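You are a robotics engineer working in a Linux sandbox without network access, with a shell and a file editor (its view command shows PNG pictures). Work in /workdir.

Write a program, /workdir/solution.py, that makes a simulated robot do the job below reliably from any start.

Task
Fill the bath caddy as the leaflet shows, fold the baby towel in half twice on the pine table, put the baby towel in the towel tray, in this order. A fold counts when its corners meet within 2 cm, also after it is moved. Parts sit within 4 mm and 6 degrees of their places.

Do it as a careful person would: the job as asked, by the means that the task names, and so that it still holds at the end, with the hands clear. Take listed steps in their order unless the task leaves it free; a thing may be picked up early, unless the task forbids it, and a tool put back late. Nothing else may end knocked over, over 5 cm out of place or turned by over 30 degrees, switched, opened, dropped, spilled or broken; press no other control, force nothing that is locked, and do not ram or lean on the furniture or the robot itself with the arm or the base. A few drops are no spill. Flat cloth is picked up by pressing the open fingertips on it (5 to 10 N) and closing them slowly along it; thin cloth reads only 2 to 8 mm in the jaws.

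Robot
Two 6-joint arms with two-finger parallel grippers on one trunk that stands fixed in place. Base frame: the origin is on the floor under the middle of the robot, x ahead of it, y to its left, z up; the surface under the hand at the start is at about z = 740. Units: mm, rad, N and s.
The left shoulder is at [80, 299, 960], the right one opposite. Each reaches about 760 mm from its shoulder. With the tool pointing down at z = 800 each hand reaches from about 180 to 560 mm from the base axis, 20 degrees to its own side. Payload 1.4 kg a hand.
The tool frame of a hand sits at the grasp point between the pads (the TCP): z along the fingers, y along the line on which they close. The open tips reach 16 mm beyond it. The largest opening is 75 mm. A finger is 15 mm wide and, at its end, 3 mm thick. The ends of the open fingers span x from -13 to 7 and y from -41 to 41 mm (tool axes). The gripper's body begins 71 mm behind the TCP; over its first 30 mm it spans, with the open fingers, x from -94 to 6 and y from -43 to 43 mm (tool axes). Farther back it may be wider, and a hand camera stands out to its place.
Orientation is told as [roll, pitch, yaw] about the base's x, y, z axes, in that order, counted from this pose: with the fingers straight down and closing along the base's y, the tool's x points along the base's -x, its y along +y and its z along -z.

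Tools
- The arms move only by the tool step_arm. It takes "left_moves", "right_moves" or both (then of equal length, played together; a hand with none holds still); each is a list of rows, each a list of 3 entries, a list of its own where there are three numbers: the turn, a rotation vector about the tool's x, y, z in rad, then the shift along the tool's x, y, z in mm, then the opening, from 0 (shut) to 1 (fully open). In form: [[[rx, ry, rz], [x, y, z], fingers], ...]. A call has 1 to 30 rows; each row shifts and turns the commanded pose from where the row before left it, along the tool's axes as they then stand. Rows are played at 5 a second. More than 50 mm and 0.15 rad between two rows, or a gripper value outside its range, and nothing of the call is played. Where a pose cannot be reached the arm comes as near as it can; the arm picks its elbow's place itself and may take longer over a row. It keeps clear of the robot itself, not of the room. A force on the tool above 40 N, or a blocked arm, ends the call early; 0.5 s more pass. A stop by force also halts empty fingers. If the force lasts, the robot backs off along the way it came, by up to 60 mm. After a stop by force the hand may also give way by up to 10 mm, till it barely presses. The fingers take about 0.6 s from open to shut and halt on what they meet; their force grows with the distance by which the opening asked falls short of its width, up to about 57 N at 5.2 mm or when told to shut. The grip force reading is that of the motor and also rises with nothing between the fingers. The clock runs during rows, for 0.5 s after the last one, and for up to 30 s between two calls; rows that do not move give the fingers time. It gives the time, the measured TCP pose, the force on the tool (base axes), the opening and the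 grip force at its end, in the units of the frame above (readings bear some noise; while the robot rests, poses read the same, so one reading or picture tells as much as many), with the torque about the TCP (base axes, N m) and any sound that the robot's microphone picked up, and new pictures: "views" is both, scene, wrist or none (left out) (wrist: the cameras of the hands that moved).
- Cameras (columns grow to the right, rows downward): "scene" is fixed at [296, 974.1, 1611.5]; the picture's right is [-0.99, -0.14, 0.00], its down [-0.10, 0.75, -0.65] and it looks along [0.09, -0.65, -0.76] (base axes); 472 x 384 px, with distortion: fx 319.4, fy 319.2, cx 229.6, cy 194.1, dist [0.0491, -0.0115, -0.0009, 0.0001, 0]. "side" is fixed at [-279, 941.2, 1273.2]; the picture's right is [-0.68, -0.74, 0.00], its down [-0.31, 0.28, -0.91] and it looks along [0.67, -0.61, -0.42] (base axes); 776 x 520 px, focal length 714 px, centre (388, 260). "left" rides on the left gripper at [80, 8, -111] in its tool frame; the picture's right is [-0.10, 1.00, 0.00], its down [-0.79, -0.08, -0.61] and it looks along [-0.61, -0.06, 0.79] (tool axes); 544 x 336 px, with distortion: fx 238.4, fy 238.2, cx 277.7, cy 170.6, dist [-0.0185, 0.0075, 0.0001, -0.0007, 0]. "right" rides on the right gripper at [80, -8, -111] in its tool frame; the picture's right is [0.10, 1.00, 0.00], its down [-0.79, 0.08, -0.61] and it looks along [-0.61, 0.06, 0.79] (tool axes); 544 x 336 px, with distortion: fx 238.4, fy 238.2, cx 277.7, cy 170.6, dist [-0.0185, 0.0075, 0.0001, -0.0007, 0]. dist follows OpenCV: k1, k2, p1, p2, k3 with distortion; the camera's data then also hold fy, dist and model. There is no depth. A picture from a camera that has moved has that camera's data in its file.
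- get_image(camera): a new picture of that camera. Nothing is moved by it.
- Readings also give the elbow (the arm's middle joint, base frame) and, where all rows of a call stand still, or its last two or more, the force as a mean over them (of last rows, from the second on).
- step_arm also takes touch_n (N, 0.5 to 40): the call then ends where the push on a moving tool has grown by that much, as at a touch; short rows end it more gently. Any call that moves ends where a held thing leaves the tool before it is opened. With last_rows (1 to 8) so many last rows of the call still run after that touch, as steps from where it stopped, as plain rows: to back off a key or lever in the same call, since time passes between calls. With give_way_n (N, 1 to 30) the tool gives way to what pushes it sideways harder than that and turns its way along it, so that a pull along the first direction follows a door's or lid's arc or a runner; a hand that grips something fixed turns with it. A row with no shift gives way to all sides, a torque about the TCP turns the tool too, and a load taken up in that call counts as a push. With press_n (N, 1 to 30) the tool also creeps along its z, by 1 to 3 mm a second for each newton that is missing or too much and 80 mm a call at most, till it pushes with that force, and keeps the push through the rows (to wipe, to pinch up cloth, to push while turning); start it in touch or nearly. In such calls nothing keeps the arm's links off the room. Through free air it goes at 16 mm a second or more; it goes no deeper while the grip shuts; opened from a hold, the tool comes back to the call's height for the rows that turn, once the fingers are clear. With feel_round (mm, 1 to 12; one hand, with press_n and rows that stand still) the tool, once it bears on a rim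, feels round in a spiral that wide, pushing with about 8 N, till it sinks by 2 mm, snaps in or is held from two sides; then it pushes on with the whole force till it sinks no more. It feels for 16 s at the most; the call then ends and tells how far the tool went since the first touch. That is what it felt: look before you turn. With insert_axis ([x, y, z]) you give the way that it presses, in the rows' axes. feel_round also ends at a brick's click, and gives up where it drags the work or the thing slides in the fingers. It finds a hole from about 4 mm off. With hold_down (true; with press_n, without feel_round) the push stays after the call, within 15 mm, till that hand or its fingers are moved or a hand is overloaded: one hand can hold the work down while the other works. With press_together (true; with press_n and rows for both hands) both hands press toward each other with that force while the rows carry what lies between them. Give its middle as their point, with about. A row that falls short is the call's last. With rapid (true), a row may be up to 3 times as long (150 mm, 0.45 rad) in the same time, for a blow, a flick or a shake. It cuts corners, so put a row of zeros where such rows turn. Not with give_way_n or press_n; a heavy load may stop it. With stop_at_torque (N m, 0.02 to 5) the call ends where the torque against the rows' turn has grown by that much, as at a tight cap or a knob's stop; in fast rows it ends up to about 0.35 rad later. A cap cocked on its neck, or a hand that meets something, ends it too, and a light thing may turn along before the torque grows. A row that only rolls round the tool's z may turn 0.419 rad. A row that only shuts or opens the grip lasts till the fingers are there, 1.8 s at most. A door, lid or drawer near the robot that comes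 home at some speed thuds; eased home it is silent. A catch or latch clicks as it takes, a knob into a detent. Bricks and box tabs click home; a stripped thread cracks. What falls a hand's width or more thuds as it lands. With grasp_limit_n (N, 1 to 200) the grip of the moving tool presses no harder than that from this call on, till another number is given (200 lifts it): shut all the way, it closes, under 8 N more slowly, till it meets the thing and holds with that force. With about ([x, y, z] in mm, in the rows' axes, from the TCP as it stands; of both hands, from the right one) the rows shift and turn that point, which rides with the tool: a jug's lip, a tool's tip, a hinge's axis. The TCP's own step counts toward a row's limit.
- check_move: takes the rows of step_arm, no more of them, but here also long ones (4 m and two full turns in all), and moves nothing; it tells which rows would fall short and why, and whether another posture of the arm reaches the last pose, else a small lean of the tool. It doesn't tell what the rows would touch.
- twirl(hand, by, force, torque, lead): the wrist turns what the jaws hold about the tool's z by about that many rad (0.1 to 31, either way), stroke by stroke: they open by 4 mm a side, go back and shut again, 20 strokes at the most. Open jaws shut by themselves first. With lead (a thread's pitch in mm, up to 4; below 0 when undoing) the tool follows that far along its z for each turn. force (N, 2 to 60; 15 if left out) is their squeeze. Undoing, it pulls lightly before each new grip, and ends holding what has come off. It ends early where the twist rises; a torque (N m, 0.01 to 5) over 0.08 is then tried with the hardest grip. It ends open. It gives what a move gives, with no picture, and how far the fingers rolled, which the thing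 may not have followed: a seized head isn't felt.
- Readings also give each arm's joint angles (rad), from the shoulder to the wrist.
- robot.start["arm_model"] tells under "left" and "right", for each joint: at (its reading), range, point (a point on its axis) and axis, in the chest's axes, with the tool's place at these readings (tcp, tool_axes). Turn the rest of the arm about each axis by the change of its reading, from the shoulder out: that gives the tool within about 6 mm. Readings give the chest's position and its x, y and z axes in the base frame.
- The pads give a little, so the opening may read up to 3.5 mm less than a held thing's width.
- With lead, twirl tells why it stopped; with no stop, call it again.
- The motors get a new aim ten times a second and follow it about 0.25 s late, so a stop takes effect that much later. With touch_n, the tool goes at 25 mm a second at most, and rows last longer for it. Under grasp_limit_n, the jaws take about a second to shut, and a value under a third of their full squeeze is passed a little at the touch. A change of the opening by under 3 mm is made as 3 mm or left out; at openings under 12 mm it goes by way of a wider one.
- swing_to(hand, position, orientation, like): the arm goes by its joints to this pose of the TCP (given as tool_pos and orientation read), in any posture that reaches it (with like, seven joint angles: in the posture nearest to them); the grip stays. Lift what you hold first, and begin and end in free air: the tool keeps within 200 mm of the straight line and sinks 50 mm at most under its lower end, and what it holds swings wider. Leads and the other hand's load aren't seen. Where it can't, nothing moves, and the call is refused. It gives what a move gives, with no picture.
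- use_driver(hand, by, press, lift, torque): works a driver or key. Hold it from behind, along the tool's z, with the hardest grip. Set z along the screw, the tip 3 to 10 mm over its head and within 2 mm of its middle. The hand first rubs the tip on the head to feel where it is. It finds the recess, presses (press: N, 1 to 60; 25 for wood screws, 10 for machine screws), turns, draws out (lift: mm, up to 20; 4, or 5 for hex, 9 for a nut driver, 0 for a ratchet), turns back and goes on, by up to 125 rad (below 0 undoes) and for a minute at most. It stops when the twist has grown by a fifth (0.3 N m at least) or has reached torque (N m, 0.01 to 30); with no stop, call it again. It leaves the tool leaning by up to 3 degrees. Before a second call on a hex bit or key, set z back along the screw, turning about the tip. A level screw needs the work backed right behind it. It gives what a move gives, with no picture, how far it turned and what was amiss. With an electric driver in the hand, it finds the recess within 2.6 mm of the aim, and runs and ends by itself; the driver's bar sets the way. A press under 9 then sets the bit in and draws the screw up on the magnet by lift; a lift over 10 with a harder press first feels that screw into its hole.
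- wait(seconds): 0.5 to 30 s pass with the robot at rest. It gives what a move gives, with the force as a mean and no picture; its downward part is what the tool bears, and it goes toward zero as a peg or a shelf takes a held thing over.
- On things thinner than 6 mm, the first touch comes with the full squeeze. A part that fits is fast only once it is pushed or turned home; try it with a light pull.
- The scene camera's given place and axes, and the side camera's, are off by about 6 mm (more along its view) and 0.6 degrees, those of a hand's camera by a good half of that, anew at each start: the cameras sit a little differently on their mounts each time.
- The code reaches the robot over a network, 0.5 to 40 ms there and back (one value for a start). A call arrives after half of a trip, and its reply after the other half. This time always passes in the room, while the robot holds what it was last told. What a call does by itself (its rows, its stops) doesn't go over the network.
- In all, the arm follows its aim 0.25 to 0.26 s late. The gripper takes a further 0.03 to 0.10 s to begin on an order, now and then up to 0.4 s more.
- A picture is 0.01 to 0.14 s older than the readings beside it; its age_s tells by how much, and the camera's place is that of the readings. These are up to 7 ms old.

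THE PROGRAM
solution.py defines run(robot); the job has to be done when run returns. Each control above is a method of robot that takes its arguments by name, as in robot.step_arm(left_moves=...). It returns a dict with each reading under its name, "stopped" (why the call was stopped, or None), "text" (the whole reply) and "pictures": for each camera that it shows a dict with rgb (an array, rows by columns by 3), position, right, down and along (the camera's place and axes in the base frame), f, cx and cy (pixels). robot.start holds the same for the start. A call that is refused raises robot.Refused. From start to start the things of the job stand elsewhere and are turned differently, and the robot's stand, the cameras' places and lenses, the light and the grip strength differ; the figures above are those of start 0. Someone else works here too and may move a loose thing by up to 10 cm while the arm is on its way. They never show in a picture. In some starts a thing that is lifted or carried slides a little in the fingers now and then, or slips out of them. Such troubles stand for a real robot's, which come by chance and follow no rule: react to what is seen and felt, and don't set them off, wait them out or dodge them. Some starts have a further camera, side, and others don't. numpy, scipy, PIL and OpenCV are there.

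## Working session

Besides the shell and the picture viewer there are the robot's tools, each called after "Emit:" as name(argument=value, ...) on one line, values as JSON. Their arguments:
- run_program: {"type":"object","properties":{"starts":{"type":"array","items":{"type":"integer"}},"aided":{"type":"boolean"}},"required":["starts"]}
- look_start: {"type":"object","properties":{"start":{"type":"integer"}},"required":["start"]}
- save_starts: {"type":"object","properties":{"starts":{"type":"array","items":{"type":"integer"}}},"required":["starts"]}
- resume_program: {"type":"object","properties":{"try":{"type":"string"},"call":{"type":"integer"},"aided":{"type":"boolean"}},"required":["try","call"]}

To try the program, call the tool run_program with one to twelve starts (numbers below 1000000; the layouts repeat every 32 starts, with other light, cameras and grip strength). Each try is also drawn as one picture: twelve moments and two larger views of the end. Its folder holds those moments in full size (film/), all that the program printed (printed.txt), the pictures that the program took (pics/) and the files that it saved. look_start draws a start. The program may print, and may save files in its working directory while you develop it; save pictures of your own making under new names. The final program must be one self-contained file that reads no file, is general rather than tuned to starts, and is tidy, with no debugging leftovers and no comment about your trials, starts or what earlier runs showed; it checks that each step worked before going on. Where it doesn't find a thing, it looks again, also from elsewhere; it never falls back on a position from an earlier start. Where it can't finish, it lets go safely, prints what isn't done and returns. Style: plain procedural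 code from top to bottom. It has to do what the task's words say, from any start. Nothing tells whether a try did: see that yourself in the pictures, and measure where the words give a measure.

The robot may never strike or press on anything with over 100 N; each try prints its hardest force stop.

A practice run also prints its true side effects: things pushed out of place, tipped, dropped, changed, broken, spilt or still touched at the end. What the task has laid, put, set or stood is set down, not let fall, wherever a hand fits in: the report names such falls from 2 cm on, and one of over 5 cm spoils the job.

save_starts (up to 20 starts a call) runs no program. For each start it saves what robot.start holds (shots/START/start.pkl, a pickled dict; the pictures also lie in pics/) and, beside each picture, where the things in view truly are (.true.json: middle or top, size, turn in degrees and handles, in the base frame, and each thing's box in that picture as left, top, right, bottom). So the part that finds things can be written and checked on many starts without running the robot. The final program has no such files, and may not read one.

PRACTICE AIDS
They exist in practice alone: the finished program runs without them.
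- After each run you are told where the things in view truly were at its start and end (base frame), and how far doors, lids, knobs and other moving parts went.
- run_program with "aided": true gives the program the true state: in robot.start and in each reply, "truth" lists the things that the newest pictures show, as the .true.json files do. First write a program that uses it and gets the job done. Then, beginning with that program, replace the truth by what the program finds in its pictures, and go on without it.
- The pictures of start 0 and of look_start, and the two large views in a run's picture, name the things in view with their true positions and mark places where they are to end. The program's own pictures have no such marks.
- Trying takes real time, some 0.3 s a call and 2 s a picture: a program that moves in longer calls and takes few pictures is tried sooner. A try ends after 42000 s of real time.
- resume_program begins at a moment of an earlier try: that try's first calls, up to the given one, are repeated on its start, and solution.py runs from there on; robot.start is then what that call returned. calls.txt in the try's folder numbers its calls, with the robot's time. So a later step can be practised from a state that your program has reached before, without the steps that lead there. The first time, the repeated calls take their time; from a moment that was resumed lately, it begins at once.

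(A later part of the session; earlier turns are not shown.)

```bash
cd /workdir && wc -l src/*.py && cat dev/build.sh
```

```text
    21 src/p0_head.py
   359 src/p1_arm.py
    29 src/p1b_solids.py
   270 src/p2_cam.py
   164 src/p3_see.py
   175 src/p4_things.py
   237 src/p5_plan.py
   465 src/p6_caddy.py
   584 src/p7_towel.py
    47 src/p8_run.py
  2351 total
#!/bin/bash
# build.sh [tail files...] : concatenates src parts and dev tails into solution.py
cd /workdir; cat src/p*.py "$@" > solution.py; cat src/p*.py > dev/lib.py
mkdir -p /tmp/bchk; cd /tmp/bchk; python3 - <<'P'
import runpy,ast,builtins
g=runpy.run_path('/workdir/solution.py');t=ast.parse(open('/workdir/solution.py').read())
bound={n.id for n in ast.walk(t) if isinstance(n,ast.Name) and not isinstance(n.ctx,ast.Load)}|{n.arg for n in ast.walk(t) if isinstance(n,ast.arg)}|{n.name for n in ast.walk(t) if isinstance(n,(ast.FunctionDef,ast.ExceptHandler,ast.alias))}
print('built; undefined:',sorted({n.id for n in ast.walk(t) if isinstance(n,ast.Name)}-bound-set(g)-set(dir(builtins))))
P
```

```bash
cd /workdir && dev/build.sh dev/common.py dev/spy.py dev/spyt.py dev/tail_all.py && cat dev/tail_all.py && cat src/p8_run.py && cat src/p5_plan.py
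```

```text
built; undefined: ['RESUME']

def _begin(world): G.robot.arms=world.arms;G.robot.extra=world
spy('calibrate_arms',None,_begin)
def _filled(*a):
    G.truth=G.robot.get_image(camera='scene').get('truth',[])
    for t in G.robot.extra.things: P('END',t.name,t.placed,in_caddy_true(t))
spy('fill_caddy',_filled)
_run=run
def run(robot):
    robot=G.robot=Counted(robot);robot.cap=1800
    try: _run(robot)
    except Exception: P(traceback.format_exc()[-600:])
    except Cap: P('Error: CAP')
    robot.cap=1e9;P('OVER',robot.n)


# ------------------------------------------------------------------- the job

def calibrate_arms(world):
    """Find the caddy, and calibrate one arm after the other on it."""
    left, right = world.arms
    aside = [300, -330, 1000], tool_axes(0, 0.1)
    swing(right, motors_for(right, *aside))
    world.caddy = calibrate(left, find_caddy(left), [100, 100, 300], 8)
    swing(left, motors_for(left, [200, 600, 1000], tool_axes(1.1)))
    calibrate(right, world.caddy, [0.5, 0.5, 2], 7)
    swing(right, motors_for(right, *aside))


def look_round(world):
    """Find all things. The towel can be freed from the caddy only while that is empty."""
    left, right = world.arms
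    survey(left, world)
    see_tray(right, world)
    free_hem(world, [(world.caddy, CADDY_SOLIDS)])
    stand_back(world, [left])


def what_is_left(world):
    """The parts of the job that are not done, for a program that has to stop."""
    left = ["the %s is not in its place in the caddy" % thing.name for thing in world.things if not thing.placed]
    return left + ["the towel is not folded twice"] * (world.folds < 2) + ["the towel is not in the tray"]


def run(robot):
    world = Record(arms=new_arms(robot), things=leaflet_parts(),
                   caddy=None, leaflet=None, tray=None, stands={}, stood=[], doubted=True, folds=0, eased=False)
    try:
        calibrate_arms(world)
        look_round(world)
        fill_caddy(world.arms[0], world)
        fold_and_put_away(world)
        doubts = ["the %s does not sit quite right" % thing.name for thing in world.things if thing.askew]
        print("The caddy is filled, and the towel lies folded in the tray. Not done: %s." % ("; ".join(doubts) or "nothing"))
    except Trouble as trouble:
        print("Stopped, because %s. Not done: %s." % (trouble, "; ".join(what_is_left(world))))
    try:
        if world.caddy is not None:
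            stand_back(world, [])
    except Trouble as trouble:
        print("While taking the hands away: %s" % trouble)


# ------------------------------------------------------------------ planning

LEANS = np.arange(-2.6, 2.61, 0.1)
APPROACH = 70.0
GRIP_GAP, RELEASE_GAP = 7.0, 2.0
PALM = np.array([[x, y, -70, 17] for x in (-79, -56, -32, -9) for y in (-28, 0, 28)] + [[-44, 0, z, 33] for z in (-100, -130, -166)]
                + [[x, 8, -125, 16] for x in (5, 30, 55)] + [[88, 8, -118, 23]], float)


def finger_spheres(opening):
    """Spheres (x, y, z, radius) that fill the two fingers."""
    spheres = []
    for z in (14.5, 10, 5, 0, -6, -13, -21, -30, -40, -52):
        radius = np.interp(z, [-47, -27, -7, 3, 16], [23, 15, 9, 6, 3]) / 2
        back = np.interp(z, [-48, -42, -33, -7, 16], [-93, -63, -45, -23, -5])
        spheres += [[x, side * (opening / 2 + radius), z, radius] for side in (1, -1)
                    for x in np.linspace(back + radius, 7 - radius, int((7 - back) / max(2 * radius, 7)) + 2)]
    return np.array(spheres)


def hand_spheres(opening):
    return np.vstack([finger_spheres(opening), PALM])


def arm_spheres(arm, q, spheres):
    """The tool's spheres and those of the wrist and forearm, in the room."""
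    p, R, points, axes = chain(arm, q + arm.offsets)
    links = [[*points[4] - 63 * axes[4], 42], [*points[3], 48], [*0.7 * points[3] + 0.3 * points[2], 45]]
    return np.vstack([np.c_[spheres[:, :3] @ R.T + p, spheres[:, 3]], links])


def bodies(world, but=()):
    """The pose and solids of all that is known to stand about."""
    found = [((np.zeros(3), np.eye(3)), ROBOT_SOLIDS), (world.caddy, CADDY_SOLIDS), *world.stands.values()]
    if world.leaflet is not None:
        found.append(((world.leaflet[0], world.leaflet[1] @ rot_y(np.arctan(LEAFLET_SLOPE))), [LEAFLET_SOLID]))
    return found + [(thing.pose, thing.solids) for thing in world.things
                    if thing.pose is not None and all(thing is not other for other in but)]


def obstacles(world, but=()):
    return gather(bodies(world, but))


def in_caddy(world, point):
    return np.abs(placed(point, invert(world.caddy))[:2] / [133, 71]).max() < 1


def grip_gap(world, thing):
    """How far from each side of a thing the open jaws come down."""
    return 4.0 if in_caddy(world, thing.pose[0]) and not thing.socket else GRIP_GAP


def lowest(spheres):
    return (spheres[:, 2] - spheres[:, 3]).min()


def grasps_of(thing):
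    """Every way to hold a thing, with the tool's pose in the thing's frame; those that leave its foot out of sight
    are disliked, and so are those like one that has failed."""
    own = gather([((np.zeros(3), np.eye(3)), thing.solids)])
    grasps = []
    for number, (point, bite, width, ways, dislike) in enumerate(thing.grips):
        for way in ways:
            for step, lean in enumerate(LEANS):
                R = tool_axes(2 * np.pi * way / YAWS, lean)
                p = point - R[:, 2] * (16 - bite)
                if (abs(lean) < 1.35 or not is_upright(thing.pose)) and clearance(np.c_[PALM[:, :3] @ R.T + p, PALM[:, 3]], own) > 1:
                    across, _, along = (placed(thing.points, invert((p, R))) - [80, 8, -111]).T
                    unseen = np.clip(((across / along).max() + 0.12) / 0.03, 0, 3) ** 2
                    tried = sum(number == key[0] and abs(wrap(way - key[1], YAWS)) < 3 and abs(step - key[2]) < 3 for key in thing.spurned)
                    grasps.append(Record(key=(number, way, step), tool=(p, R), point=np.array(point, float), width=width,
                                         dislike=dislike + unseen + 4 * tried))
    return grasps


def grasp_cost(arm, solids, pose, grasp, spheres, lift):
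    """How awkward it is to come to a thing at this pose with open jaws, and to lift it; inf if it can't be done."""
    p, R = compose(pose, grasp.tool)
    if R[2, 2] > -0.2 or abs(R[2, 1]) > 0.3 + 0.15 * (pose[1][2, 2] > 0.8):
        return np.inf
    postures = []
    for offset in (0 * UP, lift * UP, -APPROACH * R[:, 2], lift / 2 * UP, -APPROACH / 2 * R[:, 2]):
        postures.append(motors_for(arm, p + offset, R))
        if slack(postures[-1]) < 0.035:
            return np.inf
    spheres = np.vstack([arm_spheres(arm, q, spheres) for q in postures])
    free, room, bend = clearance(spheres, solids), min(map(slack, postures)), min(elbow_bend(arm, q) for q in postures)
    if free < 0 or lowest(spheres) < TABLE + 0.5:
        return np.inf
    return ((max(10 - free, 0) / 3) ** 2 + (max(0.15 - room, 0) / 0.07) ** 2 + (max(1.15 - bend, 0) / 0.25) ** 2
            + 3 * (1 + R[2, 2]) * (3 if R[2, 0] > 0 else 1) + (postures[0][5] / 2) ** 2)


def grasp_costs(arm, solids, pose, grasps, gap, lift):
    hands = {width: hand_spheres(min(width + 2 * gap, 75)) for width in {grasp.width for grasp in grasps}}
    return np.array([grasp_cost(arm, solids, pose, grasp, hands[grasp.width], lift) for grasp in grasps])


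def ways_to_put(arm, solids, thing, grasps, pose, lift):
    """For each grasp, the cost of setting the thing at a pose or at the best one that is alike, and that pose."""
    costs = dict(zip((grasp.key for grasp in grasps), grasp_costs(arm, solids, pose, grasps, RELEASE_GAP, lift)))
    best = [min((costs.get((number, (way + turn) % YAWS, step), np.inf), turn) for turn in range(0, YAWS, YAWS // thing.alike))
            for number, way, step in (grasp.key for grasp in grasps)]
    return np.array([cost for cost, _ in best]), [(pose[0], pose[1] @ rot_z(2 * np.pi * turn / YAWS)) for _, turn in best]


def place_of(caddy, thing):
    return compose(caddy, (thing.place, np.eye(3)))


def is_near_place(world, thing):
    return thing.pose is not None and is_upright(thing.pose) and np.linalg.norm(thing.pose[0] - place_of(world.caddy, thing)[0]) < 15


def turn_off(thing, pose, place):
    """How far a thing at this pose is turned from its place."""
    return wrap(yaw_of(pose[1]) - yaw_of(place[1]), 2 * np.pi / thing.alike) * (thing.alike < YAWS)


def cheapest(picks, puts, grasps, final):
    costs, poses = puts
    k = (picks + costs).argmin()
    return Record(cost=picks[k] + costs[k], grasp=grasps[k], goal=poses[k], final=final)


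def free_spot(world, solids, avoid=()):
    """An empty spot of the table within easy reach, away from the points to avoid.
    The table is known to reach as far as things have stood on it."""
    def worth(spot):
        gap = clearance(np.array([[*spot + 20 * UP, 0]]), solids)
        return (min([gap, 90, *(np.linalg.norm(spot - point) - 130 for point in avoid)]) - 4 * max(50 - gap, 0)
                - 0.1 * np.linalg.norm(spot[:2] - [350, 350]))
    near, left = min([340, *(p[0] + 25 for p in world.stood)]), max([745, *(p[1] - 25 for p in world.stood)])
    return max((spot for spot in grid(np.array([400, 565, TABLE]), 150, 240, 15) if spot[0] >= near and spot[1] <= left), key=worth)


def halts(world, thing, solids):
    """Poses at which a thing may be gripped anew: turned where it stands or at its place, or at a free spot."""
    (p, R), place, spot = thing.pose, place_of(world.caddy, thing), free_spot(world, solids)
    turns = [rot_z(turn) for turn in np.radians([-120, -90, -60, -30, 30, 60, 90, 120])]
    middle = np.r_[placed(thing.points.mean(0), thing.pose)[:2], TABLE]
    lying = [compose((spot, rot_z(yaw)), (p - middle, R)) for yaw in np.radians(range(0, 360, 30)) if not is_upright(thing.pose)]
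    if thing.foot:
        return lying + [(place[0], turn @ place[1]) for turn in turns if thing.alike == 1]
    return (lying + [(p, turn @ rot_z(yaw_of(R))) for turn in turns if is_upright(thing.pose) and thing.alike < YAWS]
            + [(spot, rot_z(yaw)) for yaw in np.arange(0, 2 * np.pi / thing.alike - 0.01, np.pi / 6)])


def plan_transfer(arm, world, thing, gone=()):
    """The grasp for a thing and the pose to bring it to: its place or, where no grasp does for both, a halt on the way."""
    solids, grasps = obstacles(world, [thing, *gone]), grasps_of(thing)
    dislikes, place = np.array([grasp.dislike for grasp in grasps]), place_of(world.caddy, thing)
    if is_near_place(world, thing) and abs(turn_off(thing, thing.pose, place)) < 0.3:
        thing.pose = thing.pose[0], rot_z(-turn_off(thing, thing.pose, place) * thing.flat) @ thing.pose[1]
        return cheapest(grasp_costs(arm, solids, thing.pose, grasps, grip_gap(world, thing), 20), (dislikes, [place] * len(grasps)), grasps, True)
    picks = grasp_costs(arm, solids, thing.pose, grasps, grip_gap(world, thing), 45) + dislikes
    steep = (np.abs(LEANS[[grasp.key[2] for grasp in grasps]]) - 0.4).clip(0) * 15 * len(thing.spurned) * thing.socket
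    puts = []
    for off, dislike in [((np.zeros(3), np.eye(3)), 0), *thing.releases]:
        costs, poses = ways_to_put(arm, solids, thing, grasps, compose(place, off), 56 - placed(thing.points, off)[:, 2].min())
        puts.append((costs + dislike + steep, poses))
    plans = [cheapest(picks, put, grasps, True) for put in puts]
    last = np.min([costs for costs, _ in puts], 0) + dislikes
    if min(plan.cost for plan in plans) > 10 + picks.min() + last.min():
        for halt in halts(world, thing, solids):
            if halt[0] is thing.pose[0] or not is_upright(halt):
                put = grasp_costs(arm, solids, halt, grasps, GRIP_GAP, 5 if is_upright(halt) else 56), [halt] * len(grasps)
            else:
                put = ways_to_put(arm, solids, thing, grasps, halt, 56)
            plans.append(cheapest(picks, put, grasps, thing.foot > 0 and is_upright(halt)))
            if np.isfinite(plans[-1].cost):
                plans[-1].cost += 8 + (grasp_costs(arm, solids, halt, grasps, GRIP_GAP, 45) + last).min()
    return min(plans, key=lambda plan: plan.cost)


def plan_aside(arm, world, thing, avoid):
    solids, grasps = obstacles(world, [thing]), grasps_of(thing)
    picks = grasp_costs(arm, solids, thing.pose, grasps, GRIP_GAP, 45) + [grasp.dislike for grasp in grasps]
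    spot = free_spot(world, solids, avoid)
    return min((cheapest(picks, ways_to_put(arm, solids, thing, grasps, (spot, rot_z(yaw)), 30), grasps, False)
                for yaw in np.arange(0, 2 * np.pi / thing.alike - 0.01, np.pi / 4)), key=lambda plan: plan.cost)


def next_move(arm, world, thing):
    """The thing to move and its plan: this one, or first another that stands in the hand's way."""
    plan = plan_transfer(arm, world, thing)
    ends = [thing.pose[0], place_of(world.caddy, thing)[0]]
    ends += [end - 120 * rot_z(heading(arm, end))[:, 0] for end in ends]
    loose = [other for other in world.things if other is not thing and other.pose is not None and not other.placed and not other.foot]
    loose.sort(key=lambda other: min(np.linalg.norm(other.pose[0] - end) for end in ends))
    for count in range(1, len(loose) + 1 if plan.cost > 20 else 0):
        if plan_transfer(arm, world, thing, loose[:count]).cost < min(plan.cost - 12, 30):
            aside = plan_aside(arm, world, loose[count - 1], ends)
            if np.isfinite(aside.cost):
                return loose[count - 1], aside
    return thing, plan


def leanings(arm, p, R):
    """A tool's axes, leaning more and more outward or inward."""
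    return (rot(-lean * rot_z(heading(arm, p))[:, 1]) @ R for lean in sorted(0.04 * np.arange(-18, 23), key=abs))


def lifted(arm, pose, height):
    """A pose above another, leaning as far as the arm needs for that."""
    p = np.asarray(pose[0], float) + height * UP
    return p, next((R for R in leanings(arm, p, pose[1]) if reaches(arm, p, R, 0.03)), pose[1])


def raised(arm, q, spheres, height):
    """A posture above the given one in which the spheres are over a height, leaning as far as that takes."""
    p, R = forward(arm, q + arm.offsets)
    for leaned in leanings(arm, p, R):
        rise = max(height - p[2] - ((spheres[:, :3] @ leaned[2]) - spheres[:, 3]).min(), 0)
        above = motors_for(arm, p + rise * UP, leaned)
        if slack(above) > 0.02:
            return above
    return q


def route(arm, solids, spheres, goal, least):
    """Postures to a goal on the lowest way over a least height that keeps the spheres clear."""
    def gap(q):
        body = arm_spheres(arm, q, spheres)
        return min(clearance(body, solids), lowest(body) - TABLE)

    wanted, ways = min(22, gap(arm.q) - 2, gap(goal) - 2), []
    for height in np.arange(least, TABLE + 231, 20):
        stops = [arm.q, raised(arm, arm.q, spheres, height), raised(arm, goal, spheres, height), goal]
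        legs = [joint_line(a, b, 0.06) for a, b in zip(stops, stops[1:])]
        ways.append((min(min(map(gap, legs[0] + legs[2])) - wanted, min(map(gap, legs[1])) - 22), legs))
        if ways[-1][0] >= 0:
            break
    return max(ways, key=lambda way: way[0])[1]
```

```bash
cd /workdir && cat src/p0_head.py src/p1b_solids.py src/p4_things.py; cat tmp/f3.py
```

```text
"""Fill the bath caddy, fold the baby towel twice and lay it in the towel tray.

Both arms are first calibrated on the caddy with their hand cameras. After that every
thing is measured in a picture just before it is gripped, in the hand, and in its place.
Units are mm and rad, in the base frame.
"""
from itertools import product
from types import SimpleNamespace as Record

import cv2
import numpy as np
from scipy.optimize import least_squares
from scipy.spatial.transform import Rotation

TABLE = 740.0
UP = np.array([0.0, 0.0, 1.0])


class Trouble(Exception):
    """A step did not work out; the text says why."""



# -------------------------------------------------------------------- solids
# A solid is a rounded box: the x and y of its middle, its half length and width,
# its corner radius, its foot and its top.

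def gather(bodies):
    """The solids of (pose, solids) pairs as arrays."""
    rows = [(p + R @ [x, y, (foot + top) / 2], R, (length, width, (top - foot) / 2), radius)
            for (p, R), solids in bodies for x, y, length, width, radius, foot, top in solids]
    return Record(**dict(zip(("middles", "axes", "halves", "radii"), map(np.array, zip(*rows)))))


def clearance(spheres, solids):
    """The least gap between any sphere and any solid."""
    over = np.abs((spheres[None, :, :3] - solids.middles[:, None]) @ solids.axes) - solids.halves[:, None]
    x, y, z = over[..., 0] + solids.radii[:, None], over[..., 1] + solids.radii[:, None], over[..., 2]
    side = np.hypot(x.clip(0), y.clip(0)) + np.minimum(np.maximum(x, y), 0) - solids.radii[:, None]
    return (np.hypot(side.clip(0), z.clip(0)) + np.minimum(np.maximum(side, z), 0) - spheres[:, 3]).min()


def screened(eye, points, solids):
    """Which points a solid hides from an eye."""
    if solids is None:
        return np.zeros(len(points), bool)
    start, way = (eye - solids.middles)[:, None] @ solids.axes, (points - eye) @ solids.axes + 1e-9
    a, b = (-solids.halves[:, None] - start) / way, (solids.halves[:, None] - start) / way
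    enter, leave = np.minimum(a, b).max(2), np.maximum(a, b).min(2)
    return ((enter < leave) & (enter < 1) & (enter > 0)).any(0)

# ---------------------------------------------------------------- the things
# Each has its frame at the middle of its foot. A grip is the point that is held, how far the
# tips reach past it, the width there, the directions in which the jaws may close and how little
# it is liked. A release is a pose off the place that makes room for the hand, and how little it is liked.
# A thing with a socket stands in a hole; a flat one is set square by the jaws. A mate is the way to
# the other thing in the same stand.

FLOOR = 6.0
YAWS = 24
ANY_WAY, ACROSS_Y, ACROSS_X = range(YAWS), (0, YAWS // 2), (YAWS // 4, 3 * YAWS // 4)


def new_thing(name, place, parts, solids, grips, **traits):
    traits = dict(dict(alike=YAWS, socket=False, flat=False, rim=34.0, foot=0.0, stand=None, mate=None, squeeze=35.0, sway=(12, 8, 25), releases=[], fallen=[rot_x(np.pi / 2)]), **traits)
    return Record(name=name, place=np.array([*place, FLOOR]), parts=parts, solids=solids, grips=grips,
                  points=np.vstack([points for points, _ in parts]), pose=None, placed=False, askew=False, alarms=0, spurned=[], **traits)


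def bottle(name, colours, x, r, h):
    body = turned((2.7, 0.955 * r), (h - 40, 0.965 * r), (h - 31, 0.73 * r + 2.7), (h - 23.5, 0.36 * r + 6.4), (h - 18, 9.7))
    return new_thing(name, (x, 40), [(body, colours), (turned((h - 18, 12), (h - 2, 12), (h, 10)), "white")],
                     [(0, 0, r, r, r, 0, h - 32), (0, 0, *[r / 2 + 6.5] * 3, 0, h - 22), (0, 0, 12, 12, 12, 0, h)],
                     [((0, 0, z), 11, 2 * r, ANY_WAY, 0) for z in range(max(h - 48, 54), 52, -16)] + [((0, 0, h - 9), 8, 24, ANY_WAY, 4)], socket=True)


def divider(name, x):
    return new_thing(name, (x, -29), [(plate(4, 73.2, 44.7) + 0.9 * UP, "teal")], [(0, 0, 2, 37, 0, 0, 46)],
                     [((0, 0, 35), 14, 4, ACROSS_X, 0)], alike=2, socket=True, rim=27.0, foot=6.0, stand=(0, 0, 9, 28, 0, -6, 15),
                     mate=(52, 0, 0), squeeze=45.0, fallen=[rot_y(np.pi / 2)])


def on_edge(half_width, roll):
    """The release of a thing that stands on one long edge of its foot."""
    edge = np.array([0, -half_width * np.sign(roll), 0])
    return (edge - rot_x(roll) @ edge, rot_x(roll)), 1 + 20 * roll ** 2


def leaflet_parts():
    """The things for the caddy, in the leaflet's order."""
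    body = np.maximum(oval((0, 0, 13.7), (25.5, 18.7, 18.4)), [-99, -99, 0])
    return [
        divider("first divider", -55), divider("second divider", 21),
        new_thing("soap", (-93, -29), [(block(52, 36, (0, 12, 1.5), (3, 12, 0.6), (12, 12, 0), (23, 12, 1.9)), "lilac")],
                  [(0, 0, 26, 18, 10, 0, 24)], [((0, 0, 12), 8, 36, ACROSS_Y, 0), ((0, 0, 16), 5, 36, ACROSS_Y, 2), ((0, 0, 14), 5, 52, ACROSS_X, 1),
                                                ((0, 0, 14), 6, 54, [k for k in ANY_WAY if k % 12 in (4, 5, 7, 8)], 4), ((0, 0, 19), 3, 36, ACROSS_Y, 12)],
                  alike=2, flat=True, squeeze=20.0, releases=[on_edge(16.5, roll) for roll in (-0.45, -0.3, -0.15, 0.15, 0.3, 0.45)]
                  + [((lift * UP, rot_y(-0.11)), lift ** 2 / 18) for lift in (9, 13, 17)]),
        new_thing("cream jar", (-17, -29), [(turned((34, 22.7), (44, 22.7), (46, 20.5)), "red"), (turned((1.4, 22.1), (34, 22.1)), "white")],
                  [(0, 0, 23, 23, 23, 0, 47)], [((0, 0, 38), 10, 46, ANY_WAY, 0)], fallen=[rot_x(np.pi / 2), rot_x(np.pi)]),
        new_thing("duck", (59, -29), [(body, "yellow"), (oval((11, 0, 37), [12] * 3), "yellow"), (oval((-21.3, 0, 25.6), [5.6] * 3), "yellow"),
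                                      (oval((25.3, 0, 34.8), (4.9, 5.8, 2.6)), "orange")],
                  [(0, 0, 26, 19, 19, 0, 27), (11, 0, 12, 12, 12, 0, 49)],
                  [((0, 0, 14), 10, 37, ACROSS_Y, 0), ((11, 0, 37), 6, 24, [k for k in ANY_WAY if k % 12 not in (4, 5, 6, 7, 8)], 12),
                   ((0, 0, 15), 8, 51, ACROSS_X, 25)],
                  alike=1, squeeze=8.0, sway=(16, 16, 150), fallen=[rot_x(1.4), rot_x(-1.4)]),
        bottle("bath foam bottle", "yellow white", -101, 20, 125), bottle("shampoo bottle", "blue", -45, 18.5, 118),
        bottle("body milk bottle", "pink white", 11, 17, 108), bottle("massage oil bottle", "green", 67, 15, 98),
        new_thing("hairbrush", (116, -35), [(oval((8.1, 0, 105), (8.1, 14, 14)), "white"), (oval((0, 0, 105), (6, 16, 16)), "beech"),
                                            (turned((1, 7.2), (79, 7.3), (89, 5.3)), "beech")],
                  [(0, 0, 7.5, 7.5, 7.5, 0, 88), (4, 0, 11, 15, 6, 88, 120)], [((4, 0, 104), 14, 20, ACROSS_X, 0)],
                  alike=1, socket=True, sway=(50, 25, 25), foot=5.0, stand=(0, 31, 22, 52, 0, -5, 27), mate=(0, 62, 0),
                  fallen=[rot_y(-np.pi / 2), rot_y(np.pi / 2)]),
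        new_thing("thermometer", (116, 37), [(turned((9.5, 4.8), (13.5, 6.25), (99, 6.25), (102.5, 5), (104, 3.5)), "orange")], [(0, 0, 6.5, 6.5, 6.5, 0, 104)],
                  [((0, 0, 60), 12, 13, ANY_WAY, 0), ((0, 0, 88), 12, 13, ANY_WAY, 2)], socket=True, foot=5.0, stand=(0, 0, 22, 22, 22, -5, 27), mate=(0, 62, 0))]


CADDY_SOLIDS = [(0, 40, 133, 31, 0, 0, 40), (115, 0, 18, 71, 0, 0, 40), (0, -69, 133, 2, 0, 0, 33), (-131, 0, 2, 71, 0, 0, 33),
                *[(x, y, 7, 3.5, 0, 0, 33) for x in (-55, 21) for y in (-63.5, 5.5)]]
LEAFLET_SLOPE = 0.47
LEAFLET_SOLID = (100, 0, 100, 212, 0, 0, 300)
ROBOT_SOLIDS = [(40, 0, 135, 450, 0, 780, 878), (60, 300, 55, 55, 50, 860, 1000), (60, -300, 55, 55, 50, 860, 1000)]


def is_upright(pose):
    return pose[1][2, 2] > 0.97


def probe_scores(views, probes, spots, turn):
    """How well points of known colours bear out each of some places, for a thing turned so."""
    total, count = np.zeros(len(spots)), np.full(len(spots), 0.4)
    for view in views:
        for points, colours in probes:
            pixels = project(view, spots[:, None] + points @ turn.T).reshape(len(spots), -1, 2)
            seen = in_sight(view, pixels) / (len(points) * len(probes))
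            total += (sample(colour_map(view, colours), pixels) * seen).sum(1)
            count += seen.sum(1)
    return total / count


def grid(centre, half_x, half_y, step):
    return centre + np.array([[x, y, 0] for x in np.arange(-half_x, half_x + 1, step) for y in np.arange(-half_y, half_y + 1, step)])


def colour_spots(views, thing, height, known):
    """Places near which a picture shows a patch of the thing's colour, of about its size, each with that picture."""
    points, colours = thing.parts[0]
    size = np.sort(np.ptp(points, axis=0))[1:].prod()
    spots = []
    for view in views:
        patch = (colour_map(view, colours.split()[0]) > 0.5) & ~view.hidden
        _, _, stats, middles = cv2.connectedComponentsWithStats(cv2.morphologyEx(np.uint8(patch), cv2.MORPH_OPEN, np.ones((2, 2))))
        for area, spot in zip(stats[1:, 4], on_level(view, middles, TABLE + height)[1:]):
            share = area * (np.linalg.norm(spot - view.p) / view.focal[0]) ** 2 / size
            if area > 14 and 0.06 < share < 5 and 130 < spot[0] < 860 and -150 < spot[1] < 1000:
                spots.append((min(share, 1) - screened(view.p, 3 * spot[None] - 2 * view.p, known)[0], spot, view))
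    chosen = []
    for _, spot, view in sorted(spots, key=lambda item: -item[0]):
        if all(np.linalg.norm(spot - other) > 25 or view is not seen_in for other, seen_in in chosen):
            chosen.append((spot, view))
    return chosen[:18]


def colour_probes(thing):
    """Points spread through each part of a thing, with its colours."""
    random = np.random.default_rng(0)
    return [(random.dirichlet(np.full(len(points), 1.0 / len(points)), 30) @ points, colours) for points, colours in thing.parts]


def fit_resting(views, thing, pose, spread, screens, doubt=1):
    """Fit a resting thing in each picture; doubt is how far the cameras' heights and tilts may be off, in their usual errors.
    Gives the best picture's pose and share, the most points in sight, and the mean share and the support of all pictures together."""
    tilt, rise = (5 * doubt, 1.5 * doubt) if is_upright(pose) else (120, 4)
    fits = [fit_outline([view], thing.parts, pose, freedom(pose, [spread, spread, rise], [tilt, tilt, 150]), screens, (12, 8, 5, 3, 2, 2))
            for view in views if in_sight(view, project(view, placed(thing.points, pose))).any()]
    pose, share, _ = max(fits, key=lambda fit: (fit[1] - 0.3) * min(fit[2], 70), default=(pose, 0, 0))
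    support = sum((fit[1] - 0.3) * min(fit[2], 70) for fit in fits)
    return Record(pose=pose, share=share, count=max((fit[2] for fit in fits), default=0), support=support,
                  mean=0.3 + support / max(sum(min(fit[2], 70) for fit in fits), 1))


def turned_round(thing, pose):
    """The pose in which a thing's first part stays where it is, and the others lie on its other side."""
    return compose(pose, (thing.parts[0][0].mean(0) * [2, 2, 0], rot_z(np.pi)))


def search_thing(views, thing, tip, others, hints):
    """The best fit of a thing anywhere on the table, standing (tip is no turn) or tipped over, or None.
    Hints are poses that are likely."""
    standing = tip[2, 2] > 0.9
    lift = thing.foot if standing else -(thing.points @ tip[2]).min()
    middle, solids = thing.parts[0][0].mean(0), gather(others)
    probes = colour_probes(thing)
    yaws = np.linspace(0, 2 * np.pi / (thing.alike if standing else 1), 1 if standing and thing.alike == YAWS else YAWS, endpoint=False)

    def is_free(pose):
        return clearance(np.array([[*placed(middle, pose), 0]]), solids) > 2

    def best_fit(poses, least):
        fits = [fit_resting(views, thing, pose, 10, gather(others + [(pose, [thing.stand])]) if standing and thing.stand else solids) for pose in poses]
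        return max((fit for fit in fits if is_free(fit.pose) and fit.share > least and fit.support > 6), key=lambda fit: fit.support, default=None)

    hinted, guesses = best_fit(hints, 0.6), []
    if hinted and hinted.support > 15:
        return hinted
    for spot, view in colour_spots(views, thing, lift + middle @ tip[2], solids):
        options = []
        for turn in (rot_z(yaw) @ tip for yaw in yaws):
            spots = grid(np.r_[(spot - turn @ middle)[:2], TABLE + lift], *[21 if len(yaws) > 1 else 48] * 2, 3)
            scores = probe_scores(views, probes, spots, turn) + probe_scores([view], probes, spots, turn)
            options.append((scores.max(), (spots[scores.argmax()], turn)))
        guesses += sorted((option for option in options if is_free(option[1])), key=lambda item: -item[0])[:3]
    likely = [pose for score, pose in sorted(guesses, key=lambda item: -item[0])[:14] if score > 0.5]
    return best_fit(likely + [hinted.pose] if hinted else likely, 0.45)


def find_leaflet(views):
    """The pose of the leaflet's foot: white above it, wood before and beside it."""
    margin = [[LEAFLET_SLOPE * z, y, z] for z in (7, 14) for y in range(-200, 201, 25)] + [[LEAFLET_SLOPE * z, y, z] for z in (40, 80, 120) for y in (-203, 203)]
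    wood = [[-9, y, 0] for y in range(-200, 201, 25)] + [[x, y, 0] for x in (0, 5, 10, 15) for y in (-222, 222)]
    probes = [(np.array(margin, float), "white"), (np.array(wood, float), "pine")]
    spots = grid(np.array([700, 400, TABLE]), 200, 300, 10)
    scores = [(probe_scores(views, probes, spots, rot_z(yaw)), yaw) for yaw in np.radians(np.arange(-36, 37, 3))]
    best, yaw = max(scores, key=lambda item: item[0].max())
    return (spots[best.argmax()], rot_z(yaw)), best.max()
from ov import *
import lib,time
d='/workdir/runs/137_start363'
S=pickle.load(open(d+'/state597.pkl','rb'));w=S[1];L=S[0][0]
if isinstance(L,dict): L=Record(**L)
def lying(t,mid,yaw,tip):
    R=rot_z(yaw)@tip;p=np.array([*mid,740.])-R@t.points.mean(0);p[2]=740-(t.points@R[2]).min();return p,R
def chainplan(t):
    s=''
    for k in range(4):
        pl=plan_transfer(L,w,t)
        if np.isinf(pl.cost): return s+'inf'
        s+='%s%d(g%d l%.1f) '%('F' if pl.final else 'U' if is_upright(pl.goal) else 'L',pl.cost,pl.grasp.key[0],LEANS[pl.grasp.key[2]])
        if pl.final: return s
        t.pose=pl.goal
    return s
if __name__=='__main__':
  for i in map(int,sys.argv[1:]):
    t=w.things[i];keep=t.pose
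    for mid in ((533,147),(400,640),(480,650)):
        t0=time.time();r=[]
        for yaw in (.48,2,3.6,5.2):
            t.pose=lying(t,mid,yaw,t.fallen[0]);r.append(chainplan(t))
        print(t.name[:8],mid,'|'.join(r),round(time.time()-t0),flush=True)
    t.pose=keep
```

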